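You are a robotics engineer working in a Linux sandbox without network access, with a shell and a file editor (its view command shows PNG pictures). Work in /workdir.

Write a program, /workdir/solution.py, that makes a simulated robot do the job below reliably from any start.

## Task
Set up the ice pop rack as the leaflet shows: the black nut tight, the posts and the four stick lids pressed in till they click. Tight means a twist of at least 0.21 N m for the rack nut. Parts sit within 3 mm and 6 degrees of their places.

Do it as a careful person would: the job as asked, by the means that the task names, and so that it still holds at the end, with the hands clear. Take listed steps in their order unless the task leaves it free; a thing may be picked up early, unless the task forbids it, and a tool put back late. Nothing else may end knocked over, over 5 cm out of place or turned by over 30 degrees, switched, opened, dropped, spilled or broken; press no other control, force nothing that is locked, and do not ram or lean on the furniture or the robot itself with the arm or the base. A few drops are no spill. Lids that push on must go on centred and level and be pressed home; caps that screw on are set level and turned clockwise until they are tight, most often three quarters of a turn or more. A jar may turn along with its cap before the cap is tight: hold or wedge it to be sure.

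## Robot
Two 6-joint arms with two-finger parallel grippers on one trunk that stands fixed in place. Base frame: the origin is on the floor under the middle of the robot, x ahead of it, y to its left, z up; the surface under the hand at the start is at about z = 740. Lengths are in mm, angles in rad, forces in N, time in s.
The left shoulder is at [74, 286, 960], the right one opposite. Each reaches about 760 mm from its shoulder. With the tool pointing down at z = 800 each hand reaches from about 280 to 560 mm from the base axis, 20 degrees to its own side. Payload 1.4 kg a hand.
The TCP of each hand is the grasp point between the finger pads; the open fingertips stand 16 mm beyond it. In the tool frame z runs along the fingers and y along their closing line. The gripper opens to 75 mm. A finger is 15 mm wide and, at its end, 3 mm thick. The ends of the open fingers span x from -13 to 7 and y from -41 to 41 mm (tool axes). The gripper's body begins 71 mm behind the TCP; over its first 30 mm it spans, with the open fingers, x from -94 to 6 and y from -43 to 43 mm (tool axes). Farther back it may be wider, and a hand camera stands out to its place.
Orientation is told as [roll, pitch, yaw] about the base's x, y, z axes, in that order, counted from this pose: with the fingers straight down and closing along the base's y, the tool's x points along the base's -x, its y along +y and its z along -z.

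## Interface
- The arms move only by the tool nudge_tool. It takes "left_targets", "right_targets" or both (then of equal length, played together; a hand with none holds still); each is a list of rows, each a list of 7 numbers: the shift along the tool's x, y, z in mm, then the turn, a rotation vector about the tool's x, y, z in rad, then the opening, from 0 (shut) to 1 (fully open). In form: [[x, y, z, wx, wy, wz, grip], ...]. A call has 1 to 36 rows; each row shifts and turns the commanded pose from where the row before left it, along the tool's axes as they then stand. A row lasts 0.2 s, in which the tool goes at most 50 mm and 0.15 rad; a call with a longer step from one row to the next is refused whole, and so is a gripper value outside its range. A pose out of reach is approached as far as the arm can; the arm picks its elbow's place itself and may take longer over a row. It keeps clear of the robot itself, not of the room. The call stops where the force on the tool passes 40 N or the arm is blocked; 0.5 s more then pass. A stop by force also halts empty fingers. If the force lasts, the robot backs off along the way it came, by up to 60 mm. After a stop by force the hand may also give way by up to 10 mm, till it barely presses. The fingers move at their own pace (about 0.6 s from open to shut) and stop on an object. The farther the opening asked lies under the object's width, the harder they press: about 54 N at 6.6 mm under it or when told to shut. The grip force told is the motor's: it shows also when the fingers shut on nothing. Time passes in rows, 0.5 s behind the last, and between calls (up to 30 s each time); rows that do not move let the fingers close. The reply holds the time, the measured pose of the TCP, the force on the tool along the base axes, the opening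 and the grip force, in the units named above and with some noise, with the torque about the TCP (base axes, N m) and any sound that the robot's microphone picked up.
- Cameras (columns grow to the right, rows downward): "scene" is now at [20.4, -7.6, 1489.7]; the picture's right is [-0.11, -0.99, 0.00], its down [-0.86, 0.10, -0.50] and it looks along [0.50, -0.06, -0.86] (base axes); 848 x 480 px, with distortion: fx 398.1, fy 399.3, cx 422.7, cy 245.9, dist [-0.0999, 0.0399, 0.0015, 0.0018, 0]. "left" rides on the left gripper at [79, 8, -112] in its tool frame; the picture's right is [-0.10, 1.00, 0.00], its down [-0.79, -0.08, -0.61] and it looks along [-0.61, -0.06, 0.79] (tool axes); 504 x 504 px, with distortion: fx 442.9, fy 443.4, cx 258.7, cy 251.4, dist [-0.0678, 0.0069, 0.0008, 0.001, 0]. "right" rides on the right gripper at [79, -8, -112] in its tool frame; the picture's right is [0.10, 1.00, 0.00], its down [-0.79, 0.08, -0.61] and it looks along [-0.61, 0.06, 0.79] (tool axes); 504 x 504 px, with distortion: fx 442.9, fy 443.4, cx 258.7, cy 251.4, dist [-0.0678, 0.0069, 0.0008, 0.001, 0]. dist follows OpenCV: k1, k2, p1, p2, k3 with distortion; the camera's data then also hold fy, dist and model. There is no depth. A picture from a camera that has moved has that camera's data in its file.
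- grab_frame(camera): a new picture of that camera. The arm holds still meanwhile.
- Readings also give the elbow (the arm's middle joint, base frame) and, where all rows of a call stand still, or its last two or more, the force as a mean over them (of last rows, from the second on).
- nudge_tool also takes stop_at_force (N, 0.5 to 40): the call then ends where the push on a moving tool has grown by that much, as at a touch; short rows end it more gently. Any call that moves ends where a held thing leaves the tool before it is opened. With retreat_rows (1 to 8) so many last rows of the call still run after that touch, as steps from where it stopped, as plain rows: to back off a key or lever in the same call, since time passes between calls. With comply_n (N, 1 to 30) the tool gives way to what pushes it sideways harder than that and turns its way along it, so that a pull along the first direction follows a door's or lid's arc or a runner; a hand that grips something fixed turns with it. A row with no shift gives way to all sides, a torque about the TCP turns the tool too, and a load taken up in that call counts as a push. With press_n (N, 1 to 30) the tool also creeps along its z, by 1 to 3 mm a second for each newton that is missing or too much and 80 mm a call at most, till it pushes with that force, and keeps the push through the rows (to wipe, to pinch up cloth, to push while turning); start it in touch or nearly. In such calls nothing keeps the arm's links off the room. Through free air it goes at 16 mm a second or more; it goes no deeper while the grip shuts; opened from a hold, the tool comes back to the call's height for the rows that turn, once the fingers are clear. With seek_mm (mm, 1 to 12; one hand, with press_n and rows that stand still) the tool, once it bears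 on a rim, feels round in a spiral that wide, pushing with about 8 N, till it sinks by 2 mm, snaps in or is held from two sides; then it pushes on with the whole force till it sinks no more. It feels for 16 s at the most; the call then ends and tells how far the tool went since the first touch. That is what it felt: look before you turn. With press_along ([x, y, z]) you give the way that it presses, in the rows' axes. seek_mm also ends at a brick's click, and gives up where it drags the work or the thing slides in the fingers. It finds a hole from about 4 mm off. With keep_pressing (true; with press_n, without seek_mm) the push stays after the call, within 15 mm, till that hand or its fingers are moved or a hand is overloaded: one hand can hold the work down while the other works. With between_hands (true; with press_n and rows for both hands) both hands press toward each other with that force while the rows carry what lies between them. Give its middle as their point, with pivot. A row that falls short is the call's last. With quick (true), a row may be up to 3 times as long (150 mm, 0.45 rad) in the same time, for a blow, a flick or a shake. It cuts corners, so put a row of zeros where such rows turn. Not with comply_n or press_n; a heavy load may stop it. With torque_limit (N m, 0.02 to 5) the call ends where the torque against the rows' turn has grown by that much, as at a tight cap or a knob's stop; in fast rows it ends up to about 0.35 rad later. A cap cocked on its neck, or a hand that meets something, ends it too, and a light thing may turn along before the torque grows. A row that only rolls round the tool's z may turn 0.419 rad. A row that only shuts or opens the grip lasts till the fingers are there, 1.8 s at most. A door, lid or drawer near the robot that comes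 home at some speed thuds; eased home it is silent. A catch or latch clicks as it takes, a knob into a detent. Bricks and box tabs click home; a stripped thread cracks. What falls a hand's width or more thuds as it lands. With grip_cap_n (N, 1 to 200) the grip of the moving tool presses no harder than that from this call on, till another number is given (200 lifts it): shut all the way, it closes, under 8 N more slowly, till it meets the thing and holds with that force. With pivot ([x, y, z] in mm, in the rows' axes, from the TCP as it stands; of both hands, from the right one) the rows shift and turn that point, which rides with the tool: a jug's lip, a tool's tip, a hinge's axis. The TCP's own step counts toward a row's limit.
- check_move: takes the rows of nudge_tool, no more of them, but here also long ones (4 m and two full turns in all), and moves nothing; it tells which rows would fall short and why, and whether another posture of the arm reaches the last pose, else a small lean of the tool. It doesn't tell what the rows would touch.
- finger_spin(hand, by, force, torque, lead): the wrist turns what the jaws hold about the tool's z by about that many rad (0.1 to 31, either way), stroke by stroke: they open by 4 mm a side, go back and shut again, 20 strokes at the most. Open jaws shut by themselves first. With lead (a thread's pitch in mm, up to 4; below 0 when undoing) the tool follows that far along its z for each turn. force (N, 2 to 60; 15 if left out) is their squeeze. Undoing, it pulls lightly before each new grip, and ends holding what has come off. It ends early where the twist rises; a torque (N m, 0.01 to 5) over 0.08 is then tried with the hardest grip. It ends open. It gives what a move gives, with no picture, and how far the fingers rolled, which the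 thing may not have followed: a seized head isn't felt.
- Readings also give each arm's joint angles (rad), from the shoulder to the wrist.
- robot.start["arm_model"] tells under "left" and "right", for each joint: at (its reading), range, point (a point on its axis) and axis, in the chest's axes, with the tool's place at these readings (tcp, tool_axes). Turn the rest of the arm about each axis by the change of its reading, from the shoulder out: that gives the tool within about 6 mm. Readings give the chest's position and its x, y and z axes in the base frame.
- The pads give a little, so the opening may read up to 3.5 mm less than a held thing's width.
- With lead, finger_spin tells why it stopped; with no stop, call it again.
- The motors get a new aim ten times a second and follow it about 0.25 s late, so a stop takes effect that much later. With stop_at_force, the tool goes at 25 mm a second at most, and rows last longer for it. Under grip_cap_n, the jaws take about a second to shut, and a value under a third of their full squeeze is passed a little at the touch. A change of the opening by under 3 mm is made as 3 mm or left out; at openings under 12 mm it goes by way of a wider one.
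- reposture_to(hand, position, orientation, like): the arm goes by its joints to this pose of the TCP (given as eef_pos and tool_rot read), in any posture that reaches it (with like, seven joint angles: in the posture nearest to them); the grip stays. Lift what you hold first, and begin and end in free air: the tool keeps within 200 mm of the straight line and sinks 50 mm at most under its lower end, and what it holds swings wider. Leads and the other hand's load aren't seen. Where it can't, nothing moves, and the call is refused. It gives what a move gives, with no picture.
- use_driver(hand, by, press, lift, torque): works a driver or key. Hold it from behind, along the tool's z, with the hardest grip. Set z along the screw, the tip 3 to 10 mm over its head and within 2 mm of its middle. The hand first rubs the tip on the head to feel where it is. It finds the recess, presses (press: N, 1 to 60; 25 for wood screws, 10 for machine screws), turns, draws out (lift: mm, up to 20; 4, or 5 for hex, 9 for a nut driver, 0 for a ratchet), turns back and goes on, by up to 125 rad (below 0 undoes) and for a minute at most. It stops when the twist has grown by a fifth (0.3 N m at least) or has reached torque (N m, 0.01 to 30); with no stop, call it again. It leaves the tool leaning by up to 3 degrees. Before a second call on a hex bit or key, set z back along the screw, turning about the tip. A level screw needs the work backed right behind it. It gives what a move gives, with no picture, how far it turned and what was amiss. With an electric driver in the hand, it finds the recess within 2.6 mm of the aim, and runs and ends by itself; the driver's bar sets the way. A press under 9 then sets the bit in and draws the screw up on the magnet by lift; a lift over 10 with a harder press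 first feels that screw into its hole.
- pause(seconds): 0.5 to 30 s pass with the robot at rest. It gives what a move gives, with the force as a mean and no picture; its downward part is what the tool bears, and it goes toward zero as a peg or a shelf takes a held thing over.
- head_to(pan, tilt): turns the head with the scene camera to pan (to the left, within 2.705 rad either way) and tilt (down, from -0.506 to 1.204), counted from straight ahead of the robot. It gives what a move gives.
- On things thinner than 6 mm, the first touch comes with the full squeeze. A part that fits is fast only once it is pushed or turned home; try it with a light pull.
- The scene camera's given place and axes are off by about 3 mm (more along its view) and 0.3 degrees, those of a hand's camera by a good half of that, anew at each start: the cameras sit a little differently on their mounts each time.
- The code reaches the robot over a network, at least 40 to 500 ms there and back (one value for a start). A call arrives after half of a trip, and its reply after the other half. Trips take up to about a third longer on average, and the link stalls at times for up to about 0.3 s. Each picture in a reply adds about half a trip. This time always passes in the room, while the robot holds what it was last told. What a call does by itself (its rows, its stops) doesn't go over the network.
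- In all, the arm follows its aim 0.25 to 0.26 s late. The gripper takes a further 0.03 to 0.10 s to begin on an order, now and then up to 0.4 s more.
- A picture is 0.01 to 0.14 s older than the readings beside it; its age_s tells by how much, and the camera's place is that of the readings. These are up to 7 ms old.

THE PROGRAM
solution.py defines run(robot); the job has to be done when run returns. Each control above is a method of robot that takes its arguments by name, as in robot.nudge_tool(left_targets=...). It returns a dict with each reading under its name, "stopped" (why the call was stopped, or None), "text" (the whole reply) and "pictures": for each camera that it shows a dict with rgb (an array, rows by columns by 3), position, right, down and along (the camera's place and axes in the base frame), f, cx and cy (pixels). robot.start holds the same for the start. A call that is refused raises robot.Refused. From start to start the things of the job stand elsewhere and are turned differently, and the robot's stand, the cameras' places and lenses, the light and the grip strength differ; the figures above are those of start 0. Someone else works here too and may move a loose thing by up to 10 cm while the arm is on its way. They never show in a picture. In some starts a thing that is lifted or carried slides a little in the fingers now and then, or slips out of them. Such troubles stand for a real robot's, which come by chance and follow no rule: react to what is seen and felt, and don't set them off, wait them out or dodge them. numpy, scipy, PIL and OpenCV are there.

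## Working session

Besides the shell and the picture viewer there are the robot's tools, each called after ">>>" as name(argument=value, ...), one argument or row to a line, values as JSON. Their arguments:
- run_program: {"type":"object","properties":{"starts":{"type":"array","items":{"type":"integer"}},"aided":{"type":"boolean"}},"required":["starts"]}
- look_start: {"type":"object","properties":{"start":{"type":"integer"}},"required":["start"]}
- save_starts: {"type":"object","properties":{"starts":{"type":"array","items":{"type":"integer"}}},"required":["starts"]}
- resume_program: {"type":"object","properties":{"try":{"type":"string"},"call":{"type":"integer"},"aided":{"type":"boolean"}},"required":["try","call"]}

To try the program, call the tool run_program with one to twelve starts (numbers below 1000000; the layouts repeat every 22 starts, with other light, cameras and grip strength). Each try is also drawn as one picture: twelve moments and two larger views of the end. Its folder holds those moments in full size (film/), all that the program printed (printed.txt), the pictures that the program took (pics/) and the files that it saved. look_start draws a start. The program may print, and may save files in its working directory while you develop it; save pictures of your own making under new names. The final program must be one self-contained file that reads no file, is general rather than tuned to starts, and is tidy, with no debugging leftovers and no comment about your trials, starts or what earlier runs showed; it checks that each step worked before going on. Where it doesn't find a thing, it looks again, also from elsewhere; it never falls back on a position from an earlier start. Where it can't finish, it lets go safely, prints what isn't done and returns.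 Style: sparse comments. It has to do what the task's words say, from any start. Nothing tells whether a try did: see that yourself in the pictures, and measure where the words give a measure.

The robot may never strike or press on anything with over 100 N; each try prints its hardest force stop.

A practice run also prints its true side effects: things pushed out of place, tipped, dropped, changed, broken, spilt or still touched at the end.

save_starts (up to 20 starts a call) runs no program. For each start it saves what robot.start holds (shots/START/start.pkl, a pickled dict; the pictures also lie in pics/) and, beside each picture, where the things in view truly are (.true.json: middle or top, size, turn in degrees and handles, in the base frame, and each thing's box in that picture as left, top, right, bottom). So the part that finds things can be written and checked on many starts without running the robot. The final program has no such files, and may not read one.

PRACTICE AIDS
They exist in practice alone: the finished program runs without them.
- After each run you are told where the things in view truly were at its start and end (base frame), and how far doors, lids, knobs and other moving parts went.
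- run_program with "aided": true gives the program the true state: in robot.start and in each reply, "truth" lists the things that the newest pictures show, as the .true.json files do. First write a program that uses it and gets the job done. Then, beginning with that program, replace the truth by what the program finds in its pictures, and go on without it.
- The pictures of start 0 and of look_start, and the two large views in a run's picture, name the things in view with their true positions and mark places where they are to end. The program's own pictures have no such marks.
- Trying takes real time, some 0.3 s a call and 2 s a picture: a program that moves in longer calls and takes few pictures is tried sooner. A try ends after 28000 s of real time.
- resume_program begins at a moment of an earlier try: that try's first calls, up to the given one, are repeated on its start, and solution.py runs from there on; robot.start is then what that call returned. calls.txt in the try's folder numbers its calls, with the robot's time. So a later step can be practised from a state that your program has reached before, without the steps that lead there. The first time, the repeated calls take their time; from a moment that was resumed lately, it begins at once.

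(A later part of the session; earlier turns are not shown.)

```bash
cd /workdir; cat src/c_arm.py src/d_space.py dev/tail.py
```

```text
# ---------------------------------------------------------------- arms

OPEN = 75.0
PARKED = np.array([-0.9, -0.1, 1.9, 1.2, np.pi / 2, 0.0])

# How an arm truly differs from its readings: its mount, joint zeros, sag under weight, the camera's
# mount, and a remainder that holds only near the posture of the last picture.
MOUNT, ZEROS, SAG, LENS, LOCAL = slice(0, 6), slice(6, 12), slice(12, 16), slice(16, 22), slice(22, 28)
ERROR_MEAN = np.r_[0, 0, 0, 0, -0.012, 0, np.zeros(6), 0.0007, 0.002, 0.009, 0.016, 0, 0, -1, np.zeros(9)]
ERROR_SPREAD = np.r_[11, 8, 8, rad([0.4, 0.5, 0.4]), rad([0.7, 0.7, 0.7, 3.2, 3.2, 3.2]), 0.0005, 0.002, 0.005, 0.008,
                     1.2, 1.2, 1.2, rad([0.2] * 3), 0.7, 0.7, 0.7, rad([0.16] * 3)]
JOINT_GIVE = rad([0.13, 0.13, 0.13, 3.5, 3.5, 3.5])  # per N m


def camera_pose(picture):
    u, _, v = np.linalg.svd(np.c_[picture["right"], picture["down"], picture["along"]])
    pose = shift(*picture["position"])
    pose[:3, :3] = u @ v
    return pose


def straight(a, b):
    """Closely spaced poses from a to b."""
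    v = untwist(inv(a) @ b)
    return a @ twist(np.linspace(0, 1, int(max(norm(v[:3]) / 2, norm(v[3:]) / 0.006)) + 25)[:, None] * v)


def paced(poses, step):
    """Picks rows from closely spaced poses: at most step mm apart, easing in and out."""
    distance, angle = apart(poses[:-1], poses[1:])
    effort = np.r_[0, np.cumsum(np.maximum(distance, angle * 330))] / step
    if effort[-1] < 0.5:
        return poses[-1:]
    shares = np.cumsum([0.5] + [1] * int(np.ceil(max(effort[-1] - 1.4, 0))) + [0.6, 0.3])
    return poses[np.minimum(np.searchsorted(effort, effort[-1] * shares / shares[-1] - 1e-9), len(poses) - 1)]


def between(a, b, step):
    return np.linspace(a, b, int(np.abs(b - a).max() / step) + 2)


class Arm:
    def __init__(self, robot, name):
        self.robot, self.name, self.side = robot, name, 1 if name == "left" else -1
        self.slot = np.arange(len(ERROR_MEAN)) + (name == "right") * len(ERROR_MEAN)
        self.heard, self.held, self.held_width = "", None, 0.0
        self.read(robot.start)
        self.command, self.lead, self.opening = self.pose, np.zeros(6), OPEN
        self.lens = robot.start["pictures"][name]
        self.lens_mount, self.lens_offsets = inv(self.pose) @ camera_pose(self.lens), [np.zeros(6)]
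        self.error, self.anchor = ERROR_MEAN.copy(), self.q

    def read(self, reply):
        self.pose = shift(*reply[self.name + "_eef_pos"])
        self.pose[:3, :3] = Rotation.from_euler("xyz", reply[self.name + "_tool_rot"]).as_matrix() @ DOWN[:3, :3]
        self.q = solve(self.side, self.pose)
        self.force = np.array(reply[self.name + "_ft_force"], float)
        self.torque = np.array(reply[self.name + "_torque"], float)
        self.width = reply[self.name + "_grip_width"]
        self.stopped = reply.get("stopped") or ""
        self.heard += " ".join(line for line in reply.get("text", "").split("\n") if line.startswith("heard"))

    def picture(self):
        """Takes a picture; its camera's place also tells where the arm has come to rest."""
        picture = self.robot.grab_frame(camera=self.name)["pictures"][self.name]
        camera = camera_pose(picture)
        self.lens_offsets.append(untwist(inv(self.pose @ self.lens_mount) @ camera))
        self.pose = camera @ inv(self.lens_mount @ twist(np.mean(self.lens_offsets, 0)))
        self.q = solve(self.side, self.pose)
        return picture

    def mount(self):
        return about(shoulder(self.side), twist(self.error[MOUNT]))

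    def sag(self, q):
        return np.r_[0, self.error[SAG], 0] * gravity_torques(self.side, q)

    def frames(self, q):
        return self.mount() @ chain(self.side, q + self.error[ZEROS])

    def nearness(self, q):
        return np.exp(-norm(q - self.anchor) / 0.8)

    def local(self, q):
        return self.lens_mount @ twist(self.nearness(q) * self.error[LOCAL]) @ inv(self.lens_mount)

    def tool(self, q=None):
        """The true pose of the tool at the joint readings q."""
        q = self.q if q is None else q
        return self.frames(q + self.sag(q))[6] @ self.local(q)

    def eye(self):
        """The camera's pose in the tool's frame."""
        return self.lens_mount @ twist(self.error[LENS])

    def sensitivity(self, q, point):
        """How each of the errors shifts and turns a point that rides with the camera."""
        def turning(centres, axes):
            return np.c_[np.cross(axes, point - centres), axes].T

        def floating(pose):
            return np.c_[np.r_[pose[:3, :3], np.zeros((3, 3))], turning(pose[:3, 3], pose[:3, :3].T)]

        joints, camera = turning(*joint_lines(self.side, self.frames(q))), floating(self.tool(q) @ self.eye())
        sagging = (joints * gravity_torques(self.side, q))[:, 1:5]
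        return np.c_[floating(shift(*shoulder(self.side))), joints, sagging, camera, camera]

    def rough_joints(self, tools):
        return solve(self.side, inv(self.mount()) @ tools) - self.error[ZEROS]

    def joints(self, tool):
        """The joint readings at which the tool truly has this pose."""
        q = self.rough_joints(tool)
        for _ in range(2):
            q = self.rough_joints(tool @ inv(self.local(q))) - self.sag(q)
        return q

    def balls(self, q, hand):
        """Balls round the forearm and wrist, and those of hand (given in the tool's frame)."""
        frames = self.frames(q)
        parts = [carry(frames[..., k, :, :], np.array([[*at, r]])) for k, at, r in ARM_BALLS]
        camera = (88, 8 * self.side, -122, 17)
        return np.concatenate(parts + [carry(frames[..., 6, :, :], np.vstack([camera, hand]))], -2)

    def hand(self):
        """Balls round the hand and what it holds."""
        balls = hand_balls(max(self.width, self.opening))
        return np.vstack([balls, carry(self.held.pose, self.held.shape.balls)]) if self.held else balls

    def play(self, poses, **options):
        """Commands these poses, one to a row. False if the move was stopped."""
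        for first in range(0, len(poses), 36):
            goals = np.array(poses[first:first + 36])
            steps = untwist(inv(np.array([self.command, *goals[:-1]])) @ goals)
            rows = [[*step, self.opening / OPEN] for step in steps.tolist()]
            self.read(self.robot.nudge_tool(**{self.name + "_targets": rows}, **options))
            self.command = self.pose if self.stopped else goals[-1]
            if self.stopped:
                return False
        return True

    def travel(self, route):
        legs = [chain(self.side, between(a, b, 0.004))[:, 6] for a, b in zip([self.q, *route], route)]
        fading = np.linspace(1, 0, len(legs[0]))[:, None] * untwist(inv(legs[0][0]) @ self.command)
        legs[0] = legs[0] @ twist(fading)
        arrived = self.play([pose for leg in legs for pose in paced(leg, 42)])
        self.settle()
        return arrived

    def settle(self):
        """Notes how far the command has to lead the tool in free air."""
        self.lead = solve(self.side, self.command) - self.q

    def command_for(self, tool):
        return chain(self.side, self.joints(tool) + self.lead)[6]

    def slide(self, tool, step=20, **options):
        """Leads the command straight to a true pose, whatever holds the tool back."""
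        return self.play(paced(straight(self.command, self.command_for(tool)), step), **options)

    def reach(self, tool, step=20, within=8.0):
        """Goes straight to a true pose in free air, and corrects until it is about that close."""
        for _ in range(4):
            distance, angle = apart(self.tool(), tool)
            if distance + 90 * angle < within:
                break
            self.settle()
            if not self.slide(tool, step):
                raise Setback(f"the {self.name} arm was stopped: {self.stopped}")
        self.settle()
        if apart(self.tool(), tool)[0] > within + 5:
            raise Setback(f"the {self.name} arm falls short")

    def relax(self):
        """Takes back the push of a tool that is in touch."""
        self.play(paced(straight(self.command, chain(self.side, self.q + self.lead)[6]), 8))

    def grip(self, opening, force=200):
        self.opening = float(np.clip(opening, 0, OPEN))
        self.play([self.command], grip_cap_n=force)

    def yielding(self, q, force):
        """How far the joints give when the tool pushes with this force."""
        frames = chain(self.side, q)
        points, axes = joint_lines(self.side, frames)
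        return JOINT_GIVE * (np.cross(frames[..., 6:, :3, 3] - points, force) * axes).sum(-1) / 1000


# ---------------------------------------------------------------- free space

CELL = 2.5
CORNER = np.array([-120.0, -880.0])
GRID = (440, 704)
CELLS = np.stack(np.meshgrid(*[np.arange(n) * CELL + c for n, c in zip(GRID, CORNER)], indexing="ij"), -1)
GROWTH = [cv2.getStructuringElement(shape, (3, 3)) for shape in (cv2.MORPH_RECT, cv2.MORPH_CROSS)]


def cell_of(points):
    index = ((points[..., :2] - CORNER) / CELL + 0.5).astype(np.int32)
    return np.clip(index[..., 0], 0, GRID[0] - 1), np.clip(index[..., 1], 0, GRID[1] - 1)


def robot_heights():
    x, y = CELLS[..., X], CELLS[..., Y]
    heights = np.full(GRID, TABLE, np.float32)
    heights[(x < 164) & (np.abs(y) < 460)] = 858
    heights[np.hypot(x - 60, np.abs(y) - 300) < 55] = 1010
    heights[np.hypot(x + 30, y) < 70] = 1600
    return heights


def blind_heights():
    """What to keep clear of before anything has been seen."""
    return np.maximum(robot_heights(), np.float32(np.where(CELLS[..., X] > 600, 1030, 880 * (CELLS[..., X] > 170))))


def stamp(heights, shape, pose):
    """Raises the height map to the top of a shape."""
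    pieces = apply(pose, shape.slices.reshape(-1, 3)).reshape(shape.slices.shape)
    layer = np.zeros(GRID, np.float32)
    for piece in pieces[np.argsort(pieces[..., Z].max(1))]:
        hull = cv2.convexHull(np.int32((piece[:, 1::-1] - CORNER[::-1]) / CELL * 16))
        cv2.fillConvexPoly(layer, hull, float(piece[:, Z].max()), shift=4)
    return np.maximum(heights, layer)


class Space:
    """A height map of the obstacles, grown sideways in steps of one cell."""

    def __init__(self, heights):
        levels = [np.int16(np.round(heights * 10))]
        for k in range(26):
            levels.append(cv2.dilate(levels[-1], GROWTH[k % 2]))
        self.levels = np.array(levels)

    def gap(self, balls, margin):
        """The least height of the balls over whatever lies within margin of them."""
        level = np.minimum((balls[..., 3] + margin) / CELL + 0.3, len(self.levels) - 1).astype(np.int32)
        return (balls[..., Z] - balls[..., 3] - self.levels[(level, *cell_of(balls))] / 10).min(-1)

    def in_sight(self, points, eyes):
        rise = np.array([12.0, 25, 40, 60, 80, 105, 130])[:, None]
        rays = (eyes - points)[..., None, :]
        steps = points[..., None, :] + rays * rise / np.maximum(rays[..., Z:], 150)
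        return (steps[..., Z] * 10 > self.levels[0][cell_of(steps)]).all(-1)

    def route(self, arm, goal, hand, rng):
        """Postures that lead the arm to goal, clear of the obstacles; None if there are none."""
        ends = np.array([arm.q, goal])
        nodes = list(ends)
        for q in ends:
            tool = arm.frames(q)[6]
            inward = unit((shoulder(arm.side) - tool[:3, 3]) * [1, 1, 0])
            high = np.array([q[0], 0.1, 1.45, 0.9, np.pi / 2, q[5]])
            nodes += [q + share * (high - q) for share in (0.25, 0.5, 1)]
            nodes += [arm.rough_joints(shift(*inward * pull + [0, 0, up]) @ tool)
                      for up, pull in ((35, 0), (80, 0), (80, 50), (140, 30))]
        for margin, extra in ((14, 0), (14, 14), (7, 14)):
            nodes += [ends[rng.integers(2)] + rng.normal(0, 0.3, 6) for _ in range(extra)]
            usable = nodes[:2] + [q for q in nodes[2:] if slack(q) > 0.05 and self.gap(arm.balls(q, hand), margin) > margin]
            route = self.cheapest(arm, usable, hand, margin)
            if route:
                return route
        return None

    def cheapest(self, arm, nodes, hand, margin):
        ends = arm.balls(np.array(nodes[:2]), hand)
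        tight = np.minimum(self.gap(ends[:, :, None], 0), 0) - 0.5

        def free(a, b):
            balls = arm.balls(between(a, b, 0.025), hand)
            moved_by = norm(balls[:, None, :, :3] - ends[..., :3], axis=-1)
            needed = np.minimum((0.25 * moved_by - 2).min(1), margin)
            least = (0.25 * moved_by - 2 + tight).min(1)
            return (self.gap(balls[:, :, None], np.maximum(needed, 0)[..., None]) > np.minimum(least, margin)).all()

        def cost(a, b):
            return norm((nodes[a] - nodes[b]) * [1.5, 1.2, 1, 0.8, 0.8, 0.6]) + 0.15

        queue, settled = [(0.0, 0.0, (0,))], set()
        while queue:
            _, spent, path = heapq.heappop(queue)
            at = path[-1]
            if at in settled or (len(path) > 1 and not free(nodes[path[-2]], nodes[at])):
                continue
            if at == 1:
                return [nodes[k] for k in path[1:]]
            settled.add(at)
            for k in set(range(len(nodes))) - settled:
                total = spent + cost(at, k)
                heapq.heappush(queue, (total + (cost(k, 1) if k != 1 else 0), total, path + (k,)))
        return None




# ================= development only =================
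import os, pickle, time, traceback
np.set_printoptions(suppress=True, linewidth=200, precision=1)
_S = dict(calls=0, t=0.0, looks=0, depth=0)
_F = open("log.txt", "w", buffering=1)
def L(*a): print("%3d %5.1f" % (_S["calls"], _S["t"]), "  " * _S["depth"], *a, file=_F)
def _name(a):
    if isinstance(a, Thing): return "%s%s l%.0f" % (a.kind, a.middle(), np.degrees(lean(a.place())))
    if isinstance(a, Arm): return a.name
    if isinstance(a, Plan): return "%s %s w%.0f pitch%.0f skew%d cost%.1f" % (_name(a.thing), a.arm.name, a.width, np.degrees(np.arccos(-a.grasp[2, 2])), a.skew, a.cost)
    if isinstance(a, Berth): return "%s%s l%.0f" % (a.host.kind if a.host else "table", a.pose[:3, 3], np.degrees(lean(a.pose)))
    if isinstance(a, np.ndarray): return str(a.shape)
    return str(a)[:40]
def _wrap(cls, name):
    f = getattr(cls, name)
    def g(self, *a, **k):
        L("%s.%s" % (cls.__name__[0], name), *map(_name, a)); _S["depth"] += 1
        try: return f(self, *a, **k)
        except Setback as e:
            if not hasattr(e, "told"): e.told = 1; L("!! SETBACK", e)
            raise
        finally: _S["depth"] -= 1
    setattr(cls, name, g)
for _n in "survey scan pick put lower press set_down let_go screw tighten install make_room leave".split(): _wrap(Job, _n)
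_wrap(World, "lose")
class _Robot:
    def __init__(s, r): s.r, s.start, s.Refused = r, r.start, r.Refused
    def __getattr__(s, n):
        def call(**k):
            _S["calls"] += 1; r = getattr(s.r, n)(**k); _S["t"] = r.get("time", 0); _S["reply"] = r
            if "truth" in r: _S["truth"] = r["truth"]
            return r
        return call
_play = Arm.play
def play(self, poses, **o):
    self.heard, old = "", self.heard; ok = _play(self, poses, **o)
    t = self.tool(); d = untwist(self.command @ inv(self.pose))[3:]
    L("-", self.name[0], len(poses), "at", t[:3, 3], "lag", self.command[:3, 3] - self.pose[:3, 3], np.degrees(d), "F", self.force, "Tz %.2f w %.1f" % (self.torque[2], self.width),
      *(["held", self.held.place()[:3, 3]] if self.held else []), *(["%s=%s" % (k[:6], v) for k, v in o.items()]), self.heard, self.stopped[:150])
    self.heard = old + self.heard
    return ok
Arm.play = play
_look, _regain = World.look, World.regain
def regain(self, view, thing, old):
    p = thing.middle(); r = _regain(self, view, thing, old)
    if r: L("  regained", thing.kind, thing.middle() - p, "was %.2f" % old.score)
    else: _S["bad"].append("%s %.2f/%.2f" % (thing.kind, old.score, old.share))
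    return r
def look(self, arm):
    t0 = time.process_time(); _S["bad"] = []; before = {t: inv(arm.tool()) @ t.place() for t in self.things}
    v = _look(self, arm); _S["looks"] += 1; im = np.array(_S["reply"]["pictures"][arm.name]["rgb"])[:400].copy()
    for t in self.things:
        if t.holder in (None, arm):
            o, _ = v.outline(t.shape, t.place(), self.in_front(v, t.shape, t.place(), t), 150)
            for p in v.pixels(apply(t.place(), o.points)): cv2.circle(im, tuple(np.int32(p * 8)), 5, (255, 0, 0) if t in v.used else (0, 0, 255), -1, cv2.LINE_AA, 3)
    os.makedirs("ov", exist_ok=True); cv2.putText(im, str(_S["calls"]), (5, 392), 0, 0.8, (255, 255, 0), 2)
    cv2.imwrite("ov/%04d.jpg" % _S["calls"], im[..., ::-1], [cv2.IMWRITE_JPEG_QUALITY, 88])
    L("look %.1fs" % (time.process_time() - t0), *["%s %.2f d%.1f;" % (t.kind, s, norm(apply(before[t], t.shape.middle) - apply(inv(arm.tool()), t.middle()))) for t, s in v.used.items()], *(["BAD", *_S["bad"]] if _S["bad"] else []))
    return v
World.look, World.regain = look, regain
_ARM = "error anchor command lead opening lens lens_mount lens_offsets held_width".split()
def _save(job):
    w = job.world
    pickle.dump(dict(arms=[{k: getattr(a, k) for k in _ARM} for a in w.arms], cov=w.covariance, scenery=np.float16(w.scenery - 740), seated=job.seated, lost=w.lost,
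                     things=[(t.kind, t.pose, t.slot) for t in w.things]), open("state_%04d.pkl" % _S["calls"], "wb"))
    L("STATE", [(k, x) for k, x in job.seated][-1:], "cpu %.0f" % time.process_time())
def _load(robot, path):
    st = pickle.load(open(path, "rb")); robot.start = {**robot.start, "pictures": {n: a["lens"] for n, a in zip(("left", "right"), st["arms"])}}
    job = Job(robot); w = job.world
    for a, d in zip(w.arms, st["arms"]): a.__dict__.update(d)
    w.covariance, w.scenery, job.seated, w.lost = st["cov"], np.float32(st["scenery"]) + 740, st["seated"], st["lost"]
    w.shapes["base"] = rack_shape(job.seated); w.things = [Thing(k, w.shapes[k], p, s) for k, p, s in st["things"]]
    return job
_install, _survey = Job.install, Job.survey
def install(self, kind):
    _install(self, kind); _save(self)
def survey(self):
    _survey(self)
    for t in self.world.things: L("found", _name(t))
    _save(self)
Job.install, Job.survey = install, survey
_run = run
def run(robot):
    robot = _Robot(robot)
    try:
        if RESUME:
            _S["calls"] = int(RESUME[-8:-4]); job = _load(robot, RESUME)
            try: resumed(job)
            except Setback as e: print("Not done", e)
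            job.persist(job.leave)
        else: _run(robot)
    except Exception:
        L(traceback.format_exc()); print(traceback.format_exc()[-200:])
    L("END cpu %.0f looks %d" % (time.process_time(), _S["looks"]))
def resumed(job):
    job.persist(job.make_room) if not job.seated else 0
    for kind in SEATS:
        for _ in job.open_seats(kind): job.persist(job.install, kind)
RESUME = None
```

```bash
cd /workdir; cat src/e_view.py
```

```text
# ---------------------------------------------------------------- pictures

RAIL_TINT = np.array([1.0, 1.012, 0.988], np.float32)
RAIL_ROW = 374
# Range of hue, and least saturation in shade and in glare.
HUES = {"table": (196, 230, 0.14, 0.08), "teal": (160, 196, 0.33, 0.25), "pink": (305, 360, 0.15, 0.1),
        "orange": (8, 42, 0.35, 0.15), "yellow": (42, 72, 0.35, 0.15)}

Fit = namedtuple("Fit", "pose information score share")
Blob = namedtuple("Blob", "view centre point merit")


def project(lens, points):
    k1, k2, p1, p2 = lens["dist"][:4]
    depth = np.maximum(points[..., Z], 1)
    x, y = np.clip(points[..., X] / depth, -1.5, 1.5), np.clip(points[..., Y] / depth, -1.5, 1.5)
    r = x * x + y * y
    gain = 1 + r * (k1 + k2 * r)
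    return np.stack([lens["f"] * (x * gain + 2 * p1 * x * y + p2 * (r + 2 * x * x)) + lens["cx"],
                     lens["fy"] * (y * gain + p1 * (r + 2 * y * y) + 2 * p2 * x * y) + lens["cy"]], -1)


def lookup(image, uv):
    h, w = image.shape[:2]
    return image[np.clip(uv[..., 1] + 0.5, 0, h - 1).astype(int), np.clip(uv[..., 0] + 0.5, 0, w - 1).astype(int)]


def resample(image, uv):
    return cv2.remap(image, np.float32(uv), None, cv2.INTER_LINEAR)


def blur(image, sigma):
    return cv2.GaussianBlur(np.float32(image), (0, 0), sigma)


def grow(mask, pixels):
    kernel = cv2.getStructuringElement(cv2.MORPH_ELLIPSE, (2 * abs(pixels) + 1,) * 2)
    return (cv2.dilate if pixels > 0 else cv2.erode)(np.uint8(mask), kernel, borderValue=0) > 0


def fill(size, hulls):
    mask = np.zeros(size, np.uint8)
    for hull in np.int32(hulls * 8):
        cv2.fillConvexPoly(mask, cv2.convexHull(hull), 1, shift=3)
    return mask > 0


def clear_pixels(arm, width, border):
    """Where the gripper does not block its own camera."""
    fingers = np.array([[(x, s * (width / 2 + y), z) for z, back, t in FINGER for x in (8, back) for y in (0, t)]
                        for s in BOTH])
    clear = ~fill(arm.lens["rgb"].shape[:2], project(arm.lens, apply(inv(arm.eye()), fingers)))
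    clear[RAIL_ROW:] = False
    return grow(clear, -border)


def nudged(shape, pose, v):
    """The pose shifted and turned by v about the shape's middle, along the axes that it is given in."""
    return about(apply(pose, shape.middle), twist(v)) @ pose


def offset(shape, a, b):
    """The nudge that leads from a to b."""
    return np.r_[apply(b, shape.middle) - apply(a, shape.middle), untwist(b @ inv(a))[3:]]


class View:
    """A picture of a hand camera: its colours, its edges, and the fitting of shapes to them."""

    def __init__(self, arm, picture):
        self.arm, self.q = arm, arm.q
        self.used = {}
        self.clear = clear_pixels(arm, arm.width, 6)
        rgb = np.float32(picture["rgb"]) / 255
        rail = rgb[RAIL_ROW + 66:, 150:400].mean((0, 1))
        rgb = blur(np.minimum(rgb * RAIL_TINT * rail.mean() / rail, 1), 0.7)
        hue, saturation, value = cv2.split(cv2.cvtColor(rgb, cv2.COLOR_RGB2HSV))
        self.tints = {name: (hue > low) & (hue <= high) & (saturation > np.interp(value, (0.6, 0.9), least))
                      for name, (low, high, *least) in HUES.items()}
        self.tints["grey"] = ~np.any(list(self.tints.values()), 0)
        self.tints["solid"] = ~self.tints["table"]
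        lit = self.tints["table"] & self.clear
        sums = [cv2.blur(np.float32(lit * a), (81, 81)) for a in (value, 1)]
        shade = value * (sums[1] + 0.03) / (sums[0] + 0.03 * np.median(value[self.clear]))
        self.tints["black"] = (shade < 0.48) & (saturation < 0.45) | (shade < 0.85) & (saturation < 0.15)
        lab = cv2.cvtColor(rgb, cv2.COLOR_RGB2Lab)
        gx, gy = (cv2.Scharr(lab, -1, dx, 1 - dx, scale=1 / 32) for dx in (1, 0))
        doubled = np.dstack([(gx * gx - gy * gy).sum(-1), 2 * (gx * gy).sum(-1)])
        self.edges = doubled / np.sqrt(norm(doubled, axis=-1, keepdims=True) + 1e-6)
        self.refresh()

    def refresh(self):
        self.camera = self.arm.tool(self.q) @ self.arm.eye()
        self.eye, self.into = self.camera[:3, 3], inv(self.camera)

    def pixels(self, points):
        return project(self.arm.lens, apply(self.into, points))

    def ray(self, uv):
        lens = self.arm.lens
        matrix = np.array([[lens["f"], 0, lens["cx"]], [0, lens["fy"], lens["cy"]], [0, 0, 1]])
        flat = cv2.undistortPoints(np.float64([[uv]]), matrix, np.float64(lens["dist"]))
        return self.camera[:3, :3] @ np.r_[flat.ravel(), 1]

    def silhouette(self, shape, pose):
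        return fill(self.clear.shape, self.pixels(apply(pose, shape.hulls)))

    def outline(self, shape, pose, others, count):
        """The visible part of the outline in the shape's frame, and its share of the whole."""
        eye = apply(inv(pose), self.eye)
        outline = shape.outline(eye, max(2.5 / self.arm.lens["f"], 14 * shape.radius / norm(eye - shape.middle) / count))
        own = ~shape.hides(outline.points, eye)
        points = apply(pose, outline.points)
        seen = own & lookup(self.clear, self.pixels(points))
        for other, at in others:
            seen[seen] = ~other.hides(apply(inv(at), points[seen]), apply(inv(at), self.eye))
        return Outline(*[a[seen] for a in outline]), outline.weights[seen].sum() / (outline.weights[own].sum() + 1e-6)

    def trace(self, shape, pose, outline):
        """Pixels of the outline, its outward normals, and how a nudge moves it along them."""
        points = apply(pose, outline.points)
        uv = self.pixels(points)
        slopes = (self.pixels(points[:, None] + 0.01 * np.eye(3)) - uv[:, None]) / 0.01
        normals = unit(np.einsum("nk,nkj->nj", outline.tangents @ pose[:3, :3].T, slopes))[:, ::-1] * [1, -1]
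        normals *= np.sign(((uv - self.pixels(apply(pose, outline.middles))) * normals).sum(-1, keepdims=True))
        rates = np.einsum("nkj,nj->nk", slopes, normals)
        return uv, normals, np.c_[rates, np.cross(points - apply(pose, shape.middle), rates)]

    def nearest_edges(self, uv, normals, tint, reach):
        """How far along each normal the likeliest edge lies, and how good it is."""
        steps = np.arange(-int(reach) - 2, int(reach) + 3, 0.7)
        lines = uv[:, None] + steps[:, None] * normals[:, None]
        doubled = np.c_[normals[:, 0] ** 2 - normals[:, 1] ** 2, 2 * normals.prod(1)]
        strength = np.maximum(np.einsum("nsk,nk->ns", resample(self.edges, lines), doubled), 0)
        before, peak, after = strength[:, :-2], strength[:, 1:-1], strength[:, 2:]
        quality = (peak >= before) * (peak > after) * peak**2 / (peak**2 + 2) * lookup(self.clear, lines[:, 1:-1])
        quality *= 0.3 + 0.7 * lookup(self.tints[tint], lines[:, 1:-1] - 1.7 * normals[:, None])
        best = np.arange(len(uv)), (quality * peak**0.3 * np.exp(-(steps[1:-1] / reach) ** 2)).argmax(1)
        fine = 0.35 * (after - before)[best] / np.maximum((2 * peak - before - after)[best], 1e-6)
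        return steps[1:-1][best[1]] + np.clip(fine, -0.4, 0.4), quality[best]

    def refine(self, shape, tint, pose, expected, covariance, others, reach):
        """Fits the shape's outline to the edges, starting at pose. A seventh unknown swells the outline."""
        roughness = 0.3 * self.arm.lens["f"] / norm(apply(pose, shape.middle) - self.eye)
        prior = np.linalg.inv(block_diag(covariance, 0.1 + 0.15 * roughness**2))
        reaches = np.r_[np.geomspace(max(reach, 2.5), 2.5, 2 + int(reach**0.7)), 2]
        for k, reach in enumerate(reaches):
            if k % 3 == 0 or k == len(reaches) - 1:
                outline, share = self.outline(shape, pose, others, 260)
            if len(outline.points) < 12:
                return Fit(pose, np.zeros((6, 6)), 0.0, 0.0)
            uv, normals, rates = self.trace(shape, pose, outline)
            errors, quality = self.nearest_edges(uv, normals, tint, reach)
            rates, lag = np.c_[rates, np.ones(len(uv))], np.r_[offset(shape, expected, pose), 0]
            scale, step = np.hypot(0.25 * reach, roughness), np.zeros(7)
            for _ in range(4):
                weights = outline.weights * quality / (1 + ((errors - rates @ step) / scale) ** 2)
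                weights *= min(1, 60 / len(weights)) / scale**2
                information = rates.T @ (weights[:, None] * rates)
                step = np.linalg.solve(information + prior, rates.T @ (weights * errors) - prior @ lag)
            pose = nudged(shape, pose, step[:6])
        information = (information - np.outer(information[6], information[6]) / (information + prior)[6, 6])[:6, :6]
        hits = quality * np.exp(-((errors - rates @ step) / (2.2 * scale)) ** 2)
        inner = lookup(self.silhouette(shape, pose), uv + 2.5 * normals)
        return Fit(pose, information, np.average(hits, weights=np.where(inner, 0.3 * outline.weights, 1)), share)

    def candidates(self, shape, tint, expected, covariance, outline, spread, rng):
        """A few poses, drawn from a wide prior and bred over ever sharper edges, that suit the picture."""
        uv, normals, rates = self.trace(shape, expected, outline)
        doubled = np.c_[normals[:, 0] ** 2 - normals[:, 1] ** 2, 2 * normals.prod(1)] * outline.weights[:, None]
        field = self.edges / (norm(self.edges, axis=-1, keepdims=True) + 3) * self.clear[..., None]
        root, inside = np.linalg.cholesky(covariance), self.tints[tint] & self.clear
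        draws, width = np.zeros((1, 6)), 1.2
        for sigma in np.geomspace(max(spread / 5, 2), 1.5, 3):
            draws = np.vstack([draws, draws[rng.integers(len(draws), size=700)] + width * rng.normal(size=(700, 6))])
            at = self.pixels(apply(nudged(shape, expected, draws @ root.T), outline.points))
            match = (lookup(blur(field, sigma) * (1 + sigma), at) * doubled).sum(-1)
            match = np.minimum(match, 1) * (0.4 + lookup(blur(inside, sigma), at - 1.5 * sigma * normals))
            draws = draws[np.argsort(0.002 * (draws**2).sum(1) - match.mean(1))[:24]]
            width = min(1.3 * sigma / spread, 0.5)
        picks = []
        for v in draws @ root.T:
            if all(np.abs(rates @ (v - other)).mean() > 2.5 for other in picks):
                picks.append(v)
        return nudged(shape, expected, np.array(picks[:3]))

    def locate(self, shape, tint, expected, covariance, others, rng):
        """The best fit near the expected pose."""
        outline, share = self.outline(shape, expected, others, 110)
        if len(outline.points) < 8:
            return Fit(expected, np.zeros((6, 6)), 0.0, 0.0)
        rates = self.trace(shape, expected, outline)[2]
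        spread = np.sqrt(np.einsum("ni,ij,nj->n", rates, covariance, rates).mean())
        fits = [self.refine(shape, tint, expected, expected, covariance, others, min(2 + 2 * spread, 12))]
        if spread > 2 and fits[0].score < 0.8:
            fits += [self.refine(shape, tint, pose, expected, covariance, others, 4)
                     for pose in self.candidates(shape, tint, expected, covariance, outline, spread, rng)]
        return max(fits, key=lambda fit: fit.score * min(1, fit.share / share + 0.2))

    def ground(self):
        """The table seen from above: 1 where something covers it, -1 where it is bare, else 0."""
        cells = CELLS[::2, ::2]
        points = np.dstack([cells, np.full(cells.shape[:2], TABLE + BOARD)])
        uv, rays = self.pixels(points), points - self.eye
        cover = 1.0 * lookup(self.tints["grey"], uv) - lookup(self.tints["table"], uv)
        return np.float32(cover * lookup(self.clear, uv) * (rays[..., Z] < -0.45 * norm(rays, axis=-1)))

    def blobs(self, kind, mask):
        """Patches of mask of about the size of a part."""
        mask = np.uint8(grow(grow(mask & self.clear, -1), 1))
        _, labels, stats, centres = cv2.connectedComponentsWithStats(mask)
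        girth, blocked = np.ptp(SHAPES[kind].corners, axis=0), ~grow(self.clear, -3)
        for k in np.nonzero(stats[1:, cv2.CC_STAT_AREA] > 70)[0] + 1:
            ray = self.ray(centres[k])
            depth = (TABLE + 25 - self.eye[Z]) / min(ray[Z], -1e-3)
            area = stats[k, cv2.CC_STAT_AREA] * (depth / self.arm.lens["f"]) ** 2
            if ray[Z] < -0.5 * norm(ray) and 0.35 * girth[X] * girth[Y] < area < 2.8 * girth[Y] * girth[Z]:
                cut = (blocked & (labels == k)).sum() / np.sqrt(stats[k, cv2.CC_STAT_AREA])
                yield Blob(self, centres[k], self.eye + ray * depth, 200 / depth - cut)

    def guesses(self, kind, centre, mask, seen):
        """The resting poses of a part whose silhouettes cover the mask best, near a pixel."""
        shape, ray = SHAPES[kind], self.ray(centre)
        poses = np.array([spin(Z, turn) @ rest for rest in rests(kind) for turn in headings(kind, rest, 24)])
        middles = apply(poses, shape.middle)
        depths = (TABLE + 3 + middles[:, Z:] - self.eye[Z]) / ray[Z]
        poses[:, :3, 3] += self.eye + depths * ray - middles
        hulls = self.pixels(apply(poses, shape.corners)).reshape(len(poses), -1, 2 * RING, 2) - centre
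        zoom = 40 / np.abs(hulls).max()
        warp = np.c_[zoom * np.eye(2), 76 - zoom * centre]
        evidence = cv2.warpAffine(np.float32((2.0 * grow(mask, 1) - 1) * seen), warp, (153, 153))
        matches = []
        for pose, hull, depth in zip(poses, hulls, depths):
            inside = fill((89, 89), zoom * hull + 44)
            template = np.float32(1.4 * inside - 0.4 * grow(inside, 4))
            _, match, _, at = cv2.minMaxLoc(cv2.matchTemplate(evidence, template, cv2.TM_CCORR))
            matches.append(match / np.abs(template).sum())
            pose[:3, 3] += depth * (self.ray(centre + (np.array(at) - 32) / zoom) - ray)
        order = np.argsort(matches)[::-1]
        by_rest = order[np.unique(poses[order, Z, :3].round(2), axis=0, return_index=True)[1]]
        return [poses[k] for k in order if matches[k] > max(0.35, 0.72 * max(matches)) and k in (*order[:3], *by_rest)]


def footprints(kind, ground):
    """Where the outline of a flat thing matches the ground map best: (match, pose), best first."""
    a, b = SHAPES[kind].blocks[0].section[:2]
    cells = np.mgrid[-44:45, -44:45].transpose(1, 2, 0) * 2 * CELL
    turns = np.arange(0, np.pi, rad(4)) - np.pi
    matches = []
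    for turn in turns:
        beyond = (np.abs(cells @ spin(Z, turn)[:2, :2]) - (a, b)).max(-1)
        inside, around = beyond < 0, (beyond > 0) & (beyond < 22)
        matches.append(cv2.filter2D(ground, -1, np.float32(inside / inside.sum() - around / around.sum()) / 2,
                                    borderType=cv2.BORDER_CONSTANT))
    best, angle = np.max(matches, 0), np.argmax(matches, 0)
    peaks = np.argwhere((best == cv2.dilate(best, np.ones((15, 15)))) & (best > 0.3))
    height = TABLE + (REST if kind == "plate" else 0)
    found = [(best[i, j], shift(*CELLS[2 * i, 2 * j], height) @ spin(Z, turns[angle[i, j]])) for i, j in peaks]
    return sorted(found, key=lambda item: -item[0])[:3]
```

```bash
cd /workdir; cat src/f_world.py
```

```text
# ---------------------------------------------------------------- the world

FIT_FLOOR = np.r_[0.3, 0.3, 0.3, rad([0.25, 0.25, 0.15])]
ON_TABLE = np.r_[60, 60, 0.3, rad([0.1, 0.1, 15])]
STANDING = np.r_[12, 12, 4, rad([0.3, 0.3, 15])]
LYING = np.r_[12, 12, 4, rad([7, 7, 12])]
ROUGHLY = np.r_[4, 4, 3, rad([2, 2, 2])]
SHIFTED = np.r_[1, 1, 1, rad([1.2, 1.2, 1.2])]
GRIPPED = np.r_[2, 2, 2, rad([3, 3, 3])]
BUMPED = np.r_[0.7, 0.7, 0, rad([0, 0, 0.3])]
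SLIPPED = np.r_[6, 6, 6, rad([7, 7, 7])]
SHOVED = np.r_[45, 45, 0.3, rad([0.1, 0.1, 10])]
GOOD, FAIR, FAINT = 0.62, 0.5, 0.35


class Thing:
    """A thing with its pose: in the base frame, or in the tool's frame while an arm holds it."""

    def __init__(self, kind, shape, pose, slot):
        self.kind, self.shape, self.tint = kind, shape, TINTS.get(kind, "solid")
        self.pose, self.slot, self.holder = pose, slot, None

    def place(self):
        return self.holder.tool() @ self.pose if self.holder else self.pose

    def middle(self):
        return apply(self.place(), self.shape.middle)

    def grounded(self):
        """The pose, raised if it would sink into the table."""
        return shift(z=max(TABLE - apply(self.pose, self.shape.corners)[:, Z].min(), 0)) @ self.pose


class World:
    """The arms' errors and the things' poses, estimated together by one Kalman filter."""

    def __init__(self, robot):
        self.robot, self.rng = robot, np.random.default_rng(0)
        self.arms = [Arm(robot, name) for name in ("left", "right")]
        self.covariance = np.diag(np.tile(ERROR_SPREAD, 2) ** 2)
        self.things, self.shapes, self.lost = [], dict(SHAPES), {}
        self.scenery = blind_heights()

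    def all(self, kind):
        return [thing for thing in self.things if thing.kind == kind]

    @property
    def rack(self):
        return self.all("base")[0]

    def add(self, kind, pose, spread, parent=None):
        taken = {thing.slot[0] for thing in self.things}
        first = min(set(range(2 * len(ERROR_MEAN), len(self.covariance) + 1, 6)) - taken)
        thing = Thing(kind, self.shapes[kind], pose, first + np.arange(6))
        self.covariance = np.pad(self.covariance, (0, max(first + 6 - len(self.covariance), 0)))
        self.things.append(thing)
        self.reset(thing, pose, spread, parent)
        return thing

    def forget(self, thing):
        self.things.remove(thing)
        if thing.holder:
            thing.holder.held = None

    def lose(self, thing):
        self.lost[thing.kind] = thing.middle()
        self.forget(thing)

    def attach(self, arm, thing, grasp):
        """Puts a part into the hand; the jaws have centred it and turned it into line."""
        off = untwist(shift(*-PAD) @ inv(arm.tool()) @ thing.pose @ grasp @ shift(*PAD))
        thing.holder, arm.held, arm.held_width = arm, thing, arm.width
        self.reset(thing, about(PAD, twist(off * [1, 0, 1, 0, 1, 0])) @ inv(grasp), GRIPPED)

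    def detach(self, arm, pose, host):
        thing = arm.held
        thing.holder = arm.held = None
        self.reset(thing, pose, ROUGHLY if host is self.rack else SLIPPED * 0.7, host)

    def reset(self, thing, pose, spread, parent=None):
        """Starts the estimate of a thing afresh, tied to a parent if it has one."""
        thing.pose = pose
        link = np.eye(len(self.covariance))
        link[thing.slot] = 0
        if parent:
            link[thing.slot, parent.slot] = 1
            link[np.ix_(thing.slot[:3], parent.slot[3:])] = np.cross(np.eye(3), thing.middle() - parent.middle()).T
        self.covariance = link @ self.covariance @ link.T
        self.loosen(thing, spread)

    def loosen(self, thing, spread):
        self.covariance[thing.slot, thing.slot] += np.square(spread)

    def attend(self, view):
        """Moves the local part of the arm's error to the posture of a view."""
        arm = view.arm
        kept, slot = arm.nearness(view.q), arm.slot[LOCAL]
        arm.error[LOCAL] *= kept
        arm.anchor = view.q
        self.covariance[slot] *= kept
        self.covariance[:, slot] *= kept
        self.covariance[slot, slot] += (1 - kept**2) * ERROR_SPREAD[LOCAL] ** 2
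        view.refresh()

    def link(self, view, thing):
        """How the filter's state nudges a thing against the camera."""
        rows, arm = np.zeros((6, len(self.covariance))), view.arm
        camera = arm.sensitivity(view.q, thing.middle())
        if thing.holder:
            rows[:, arm.slot[LENS]] = -camera[:, LENS]
            rows[:, thing.slot] = np.kron(np.eye(2), arm.tool()[:3, :3])
        else:
            rows[:, arm.slot], rows[:, thing.slot] = -camera, np.eye(6)
        return rows

    def doubt(self, view, thing):
        rows = self.link(view, thing)
        return rows @ self.covariance @ rows.T + np.diag(FIT_FLOOR**2)

    def in_front(self, view, shape, pose, but=None):
        """The things that may hide some of a shape from the camera."""
        sight = apply(pose, shape.middle) - view.eye
        near = []
        for other in self.things:
            to_other = other.middle() - view.eye
            apart_by = np.arccos(np.clip(unit(sight) @ unit(to_other), -1, 1))
            if other is not but and apart_by < 1.1 * (shape.radius / norm(sight) + other.shape.radius / norm(to_other)):
                near.append((other.shape, other.place()))
        return near

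    def fit(self, view, thing, spread=0.0):
        others = self.in_front(view, thing.shape, thing.place(), thing)
        covariance = self.doubt(view, thing) + np.eye(6) * np.square(spread)
        return view.locate(thing.shape, thing.tint, thing.place(), covariance, others, self.rng)

    def update(self, view, thing, fit):
        """Takes a fit into the filter; False if it is too far from what was expected."""
        seen = view.into @ fit.pose
        information = np.linalg.solve(np.eye(6) + fit.information * FIT_FLOOR**2, fit.information)
        total = np.zeros(len(self.covariance))
        for attempt in range(4):
            rows, miss = self.link(view, thing), offset(thing.shape, thing.place(), view.camera @ seen)
            weight = np.linalg.solve(np.eye(6) + information @ rows @ self.covariance @ rows.T, information)
            if attempt == 0 and miss @ weight @ miss > 40:
                return False
            gain = self.covariance @ rows.T @ weight
            step = gain @ (miss + rows @ total) - total
            total += step
            for arm in self.arms:
                arm.error += step[arm.slot]
            for other in self.things:
                other.pose = nudged(other.shape, other.pose, step[other.slot])
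            view.refresh()
            if norm((rows @ step) / FIT_FLOOR) < 8:
                break
        self.covariance -= gain @ rows @ self.covariance
        self.covariance = (self.covariance + self.covariance.T) / 2
        view.used[thing] = fit.score
        return True

    def digest(self, views, things):
        """Uses every clear sighting of the things in the views."""
        for view in views:
            self.attend(view)
            for thing in things:
                if thing not in view.used:
                    fit = self.fit(view, thing)
                    if fit.score > FAIR and fit.share > 0.3:
                        self.update(view, thing, fit)

    def find_flat(self, kind, views):
        """Finds the base, the plate or a board by its footprint."""
        maps = []
        for view in views:
            self.attend(view)
            maps.append(view.ground())
        if kind == "base":
            leads = [(match, pose, view) for view, ground in zip(views, maps) for match, pose in footprints(kind, ground)]
        else:
            known = self.footprint([thing for thing in self.things if thing.tint == "solid"], 0)
            ground = np.sum(maps, 0) / (np.abs(maps).sum(0) + np.float32(0.1)) * ~known
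            leads = [(match, pose, view) for match, pose in footprints(kind, ground) for view in self.facing(views, kind, pose)]
        best = (0.0, None, None, None)
        for _, pose, view in sorted(leads, key=lambda lead: -lead[0])[:5]:
            for turn in (0, np.pi)[:1 + (kind == "mold board")]:
                thing = self.add(kind, pose @ spin(Z, turn), ON_TABLE * [0.15, 0.15, 1, 1, 1, 0.2])
                self.attend(view)
                fit = self.fit(view, thing)
                self.forget(thing)
                if fit.score > (GOOD if kind == "base" else FAIR) and fit.share > 0.45 and fit.score + 0.3 * fit.share > best[0]:
                    best = (fit.score + 0.3 * fit.share, thing.pose, view, view.into @ fit.pose, fit)
        if not best[0]:
            return None
        _, pose, view, seen, fit = best
        thing = self.add(kind, pose, ON_TABLE)
        self.attend(view)
        self.update(view, thing, fit._replace(pose=view.camera @ seen))
        self.digest(views, [thing])
        return thing

    def footprint(self, things, pixels):
        heights = np.zeros(GRID, np.float32)
        for thing in things:
            heights = stamp(heights, thing.shape, thing.pose)
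        return grow(heights[::2, ::2] > 0, pixels)

    def facing(self, views, kind, pose, count=2):
        shares = [view.outline(SHAPES[kind], pose, [], 80)[1] for view in views]
        return [views[k] for k in np.argsort(shares)[::-1][:count]]

    def covered(self, view, things):
        mask = np.zeros_like(view.clear)
        for thing in things:
            mask |= view.silhouette(thing.shape, thing.place())
        return mask

    def find_parts(self, kind, views):
        """Finds parts of a kind as patches of their colour that nothing known accounts for."""
        tint, tried = TINTS[kind], set()
        while True:
            blobs, known = [], {}
            for view in views:
                self.attend(view)
                known[view] = grow(self.covered(view, [t for t in self.things if tint == "grey" or t.tint == tint]), 3)
                blobs += [blob for blob in view.blobs(kind, view.tints[tint] & ~known[view])
                          if self.on_table(blob.point) and (view, *blob.centre) not in tried]
            for view, centre, _, _ in sorted(blobs, key=lambda blob: -blob.merit):
                tried.add((view, *centre))
                self.attend(view)
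                pose = self.identify(kind, view, view.guesses(kind, centre, view.tints[tint], view.clear & ~known[view]), views)
                if pose is not None:
                    thing = self.add(kind, *settled(kind, pose))
                    self.digest([view, *views], [thing])
                    break
            else:
                return

    def identify(self, kind, view, guesses, views):
        """The guess that fits the view well and the other views best, if there is one."""
        def refined(view, pose, spread):
            others = self.in_front(view, SHAPES[kind], pose)
            return view.refine(SHAPES[kind], TINTS[kind], pose, pose, np.diag(spread**2), others, 7)

        best = (GOOD, None)
        for guess in guesses:
            fit = refined(view, guess, settled(kind, guess)[1])
            if fit.score > FAIR and fit.share > 0.5:
                rest = self.facing([other for other in views if other is not view], kind, fit.pose)
                fits = [fit] + [refined(other, fit.pose, ROUGHLY) for other in rest]
                score = np.average([fit.score for fit in fits], weights=[fit.share**2 for fit in fits])
                best = max(best, (score + 0.03 * (guess[Z, Z] > 0.9), fit.pose), key=lambda item: item[0])
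        return best[1]

    def look(self, arm):
        """Takes a picture and brings everything in it up to date."""
        view = View(arm, arm.picture())
        self.attend(view)
        if arm.held:
            self.loosen(arm.held, SHIFTED * [1, 1, 1, *[50 / max(arm.held.shape.radius, 50)] * 3])
        doubtful = []
        for thing in sorted(self.things, key=lambda thing: -thing.shape.radius):
            if thing.kind != "plate rest" and thing.holder in (None, arm):
                fit = self.fit(view, thing)
                if fit.share > 0.15 and not (fit.score > FAIR and self.update(view, thing, fit)):
                    doubtful.append((thing, fit))
        for thing, fit in doubtful:
            if fit.share > 0.3 and not self.regain(view, thing, fit) and self.missing(view, thing, fit):
                self.lose(thing)
        return view

    def confirm(self, view, thing):
        """Finds a part afresh if a close view does not bear it out."""
        if thing in self.things and thing.kind in list(TINTS)[1:] and view.used.get(thing, 0) < GOOD:
            self.lose(thing)
        if thing not in self.things and thing.kind in TINTS:
            self.find(thing.kind, [view])

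    def regain(self, view, thing, old):
        """Looks for a thing somewhat away from where it was."""
        for spread in (SLIPPED,) if thing.holder or thing.kind in TINTS else (SLIPPED, SHOVED):
            if not thing.holder and lean(thing.pose) < 0.02:
                spread = np.minimum(spread, ON_TABLE)
            fit = self.fit(view, thing, spread)
            if fit.score > max(GOOD, old.score - 0.03) and fit.share > 0.3:
                self.loosen(thing, spread)
                return self.update(view, thing, fit)
        return False

    def missing(self, view, thing, fit):
        """Whether the picture shows that a thing is not where it was."""
        if thing.kind == "post" and fit.share > 0.6 and fit.score < 0.2:
            return True
        others = [other for other in self.things if other is not thing and other.shape.radius < 100]
        inside = grow(view.silhouette(thing.shape, thing.place()), -2) & view.clear & ~self.covered(view, others)
        return inside.sum() > 150 and view.tints[thing.tint][inside].mean() < 0.45 and thing.kind != "base"

    def find_posts(self, views):
        """Finds the posts that stand in their holders."""
        for board in self.all("mold board"):
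            for pose in board.pose @ shift(*np.transpose(HOLDERS), 9.4):
                if all(apart(pose, post.pose)[0] > 20 for post in self.all("post")):
                    post, scores = self.add("post", pose, SHIFTED * 0.6, board), [0.0]
                    for view in self.facing(views, "post", pose, 4):
                        self.attend(view)
                        fit = self.fit(view, post)
                        scores.append(fit.score * (fit.share > 0.5))
                    if max(scores) < FAINT:
                        self.forget(post)

    def find(self, kind, views):
        if kind == "post":
            self.find_posts(views)
        if kind in TINTS and (kind != "post" or len(self.all(kind)) < COUNTS[kind]):
            self.find_parts(kind, views)
        elif kind not in TINTS and not self.all(kind):
            thing = self.find_flat(kind, views)
            if thing and kind == "plate" and not self.all("plate rest"):
                self.add("plate rest", thing.pose @ shift(z=-REST), np.zeros(6), thing)

    def map_scenery(self, views):
        """Takes what stands behind the rack, and was never seen as bare table, as a steep wall."""
        bare = self.footprint(self.things, 3)
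        for view in views:
            self.attend(view)
            bare |= view.ground() < 0
        unknown = grow(grow(~bare, -6), 6) & (CELLS[::2, ::2, X] > self.rack.middle()[X] + 120)
        rows = np.arange(len(unknown))[:, None]
        behind_foot = (rows - np.maximum.accumulate(rows * ~unknown)) * 2 * CELL
        heights = np.minimum(TABLE + 30 * unknown + 4 * behind_foot, 1020)
        self.scenery = np.maximum(robot_heights(), np.float32(np.kron(heights, np.ones((2, 2)))))

    def space(self, without=(), rack=None, least=0.0):
        """The obstacles, if need be with another shape for the rack or a least height all over the table."""
        heights = np.maximum(self.scenery, np.float32(least))
        for thing in self.things:
            if not thing.holder and thing not in without:
                heights = stamp(heights, rack if rack and thing.kind == "base" else thing.shape, thing.pose)
        return Space(heights)

    def in_the_way(self, shape, pose, but, margin=4.0):
        """The loose parts that touch a shape, or lie over it."""
        raised = inv(shift(z=np.arange(0.0, 90, 6)) @ pose)
        return [thing for thing in self.things if thing.kind in COUNTS and thing is not but and not thing.holder
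                and norm(thing.middle() - apply(pose, shape.middle)) < shape.radius + thing.shape.radius + 90
                and shape.clearance(carry(raised @ thing.pose, thing.shape.balls)).min() < margin]

    def neighbours(self, thing):
        """The loose parts near a part, nearest first."""
        distances = {other: norm(other.middle() - thing.middle()) for other in self.things if other.kind in TINTS}
        return [other for other in sorted(distances, key=distances.get) if 0 < distances[other] < 130]

    def on_table(self, point):
        rack = self.rack.middle()
        return -230 < point[X] - rack[X] < 330 and abs(point[Y] - rack[Y]) < 700


def settled(kind, pose):
    """A pose and its spread; what nearly stands on end does so exactly."""
    if abs(pose[Z, Z]) < np.cos(rad(14)):
        return pose, LYING
    upright = align(pose[:3, Z], [0, 0, np.sign(pose[Z, Z])])
    return about(apply(pose, SHAPES[kind].middle), upright) @ pose, STANDING
```

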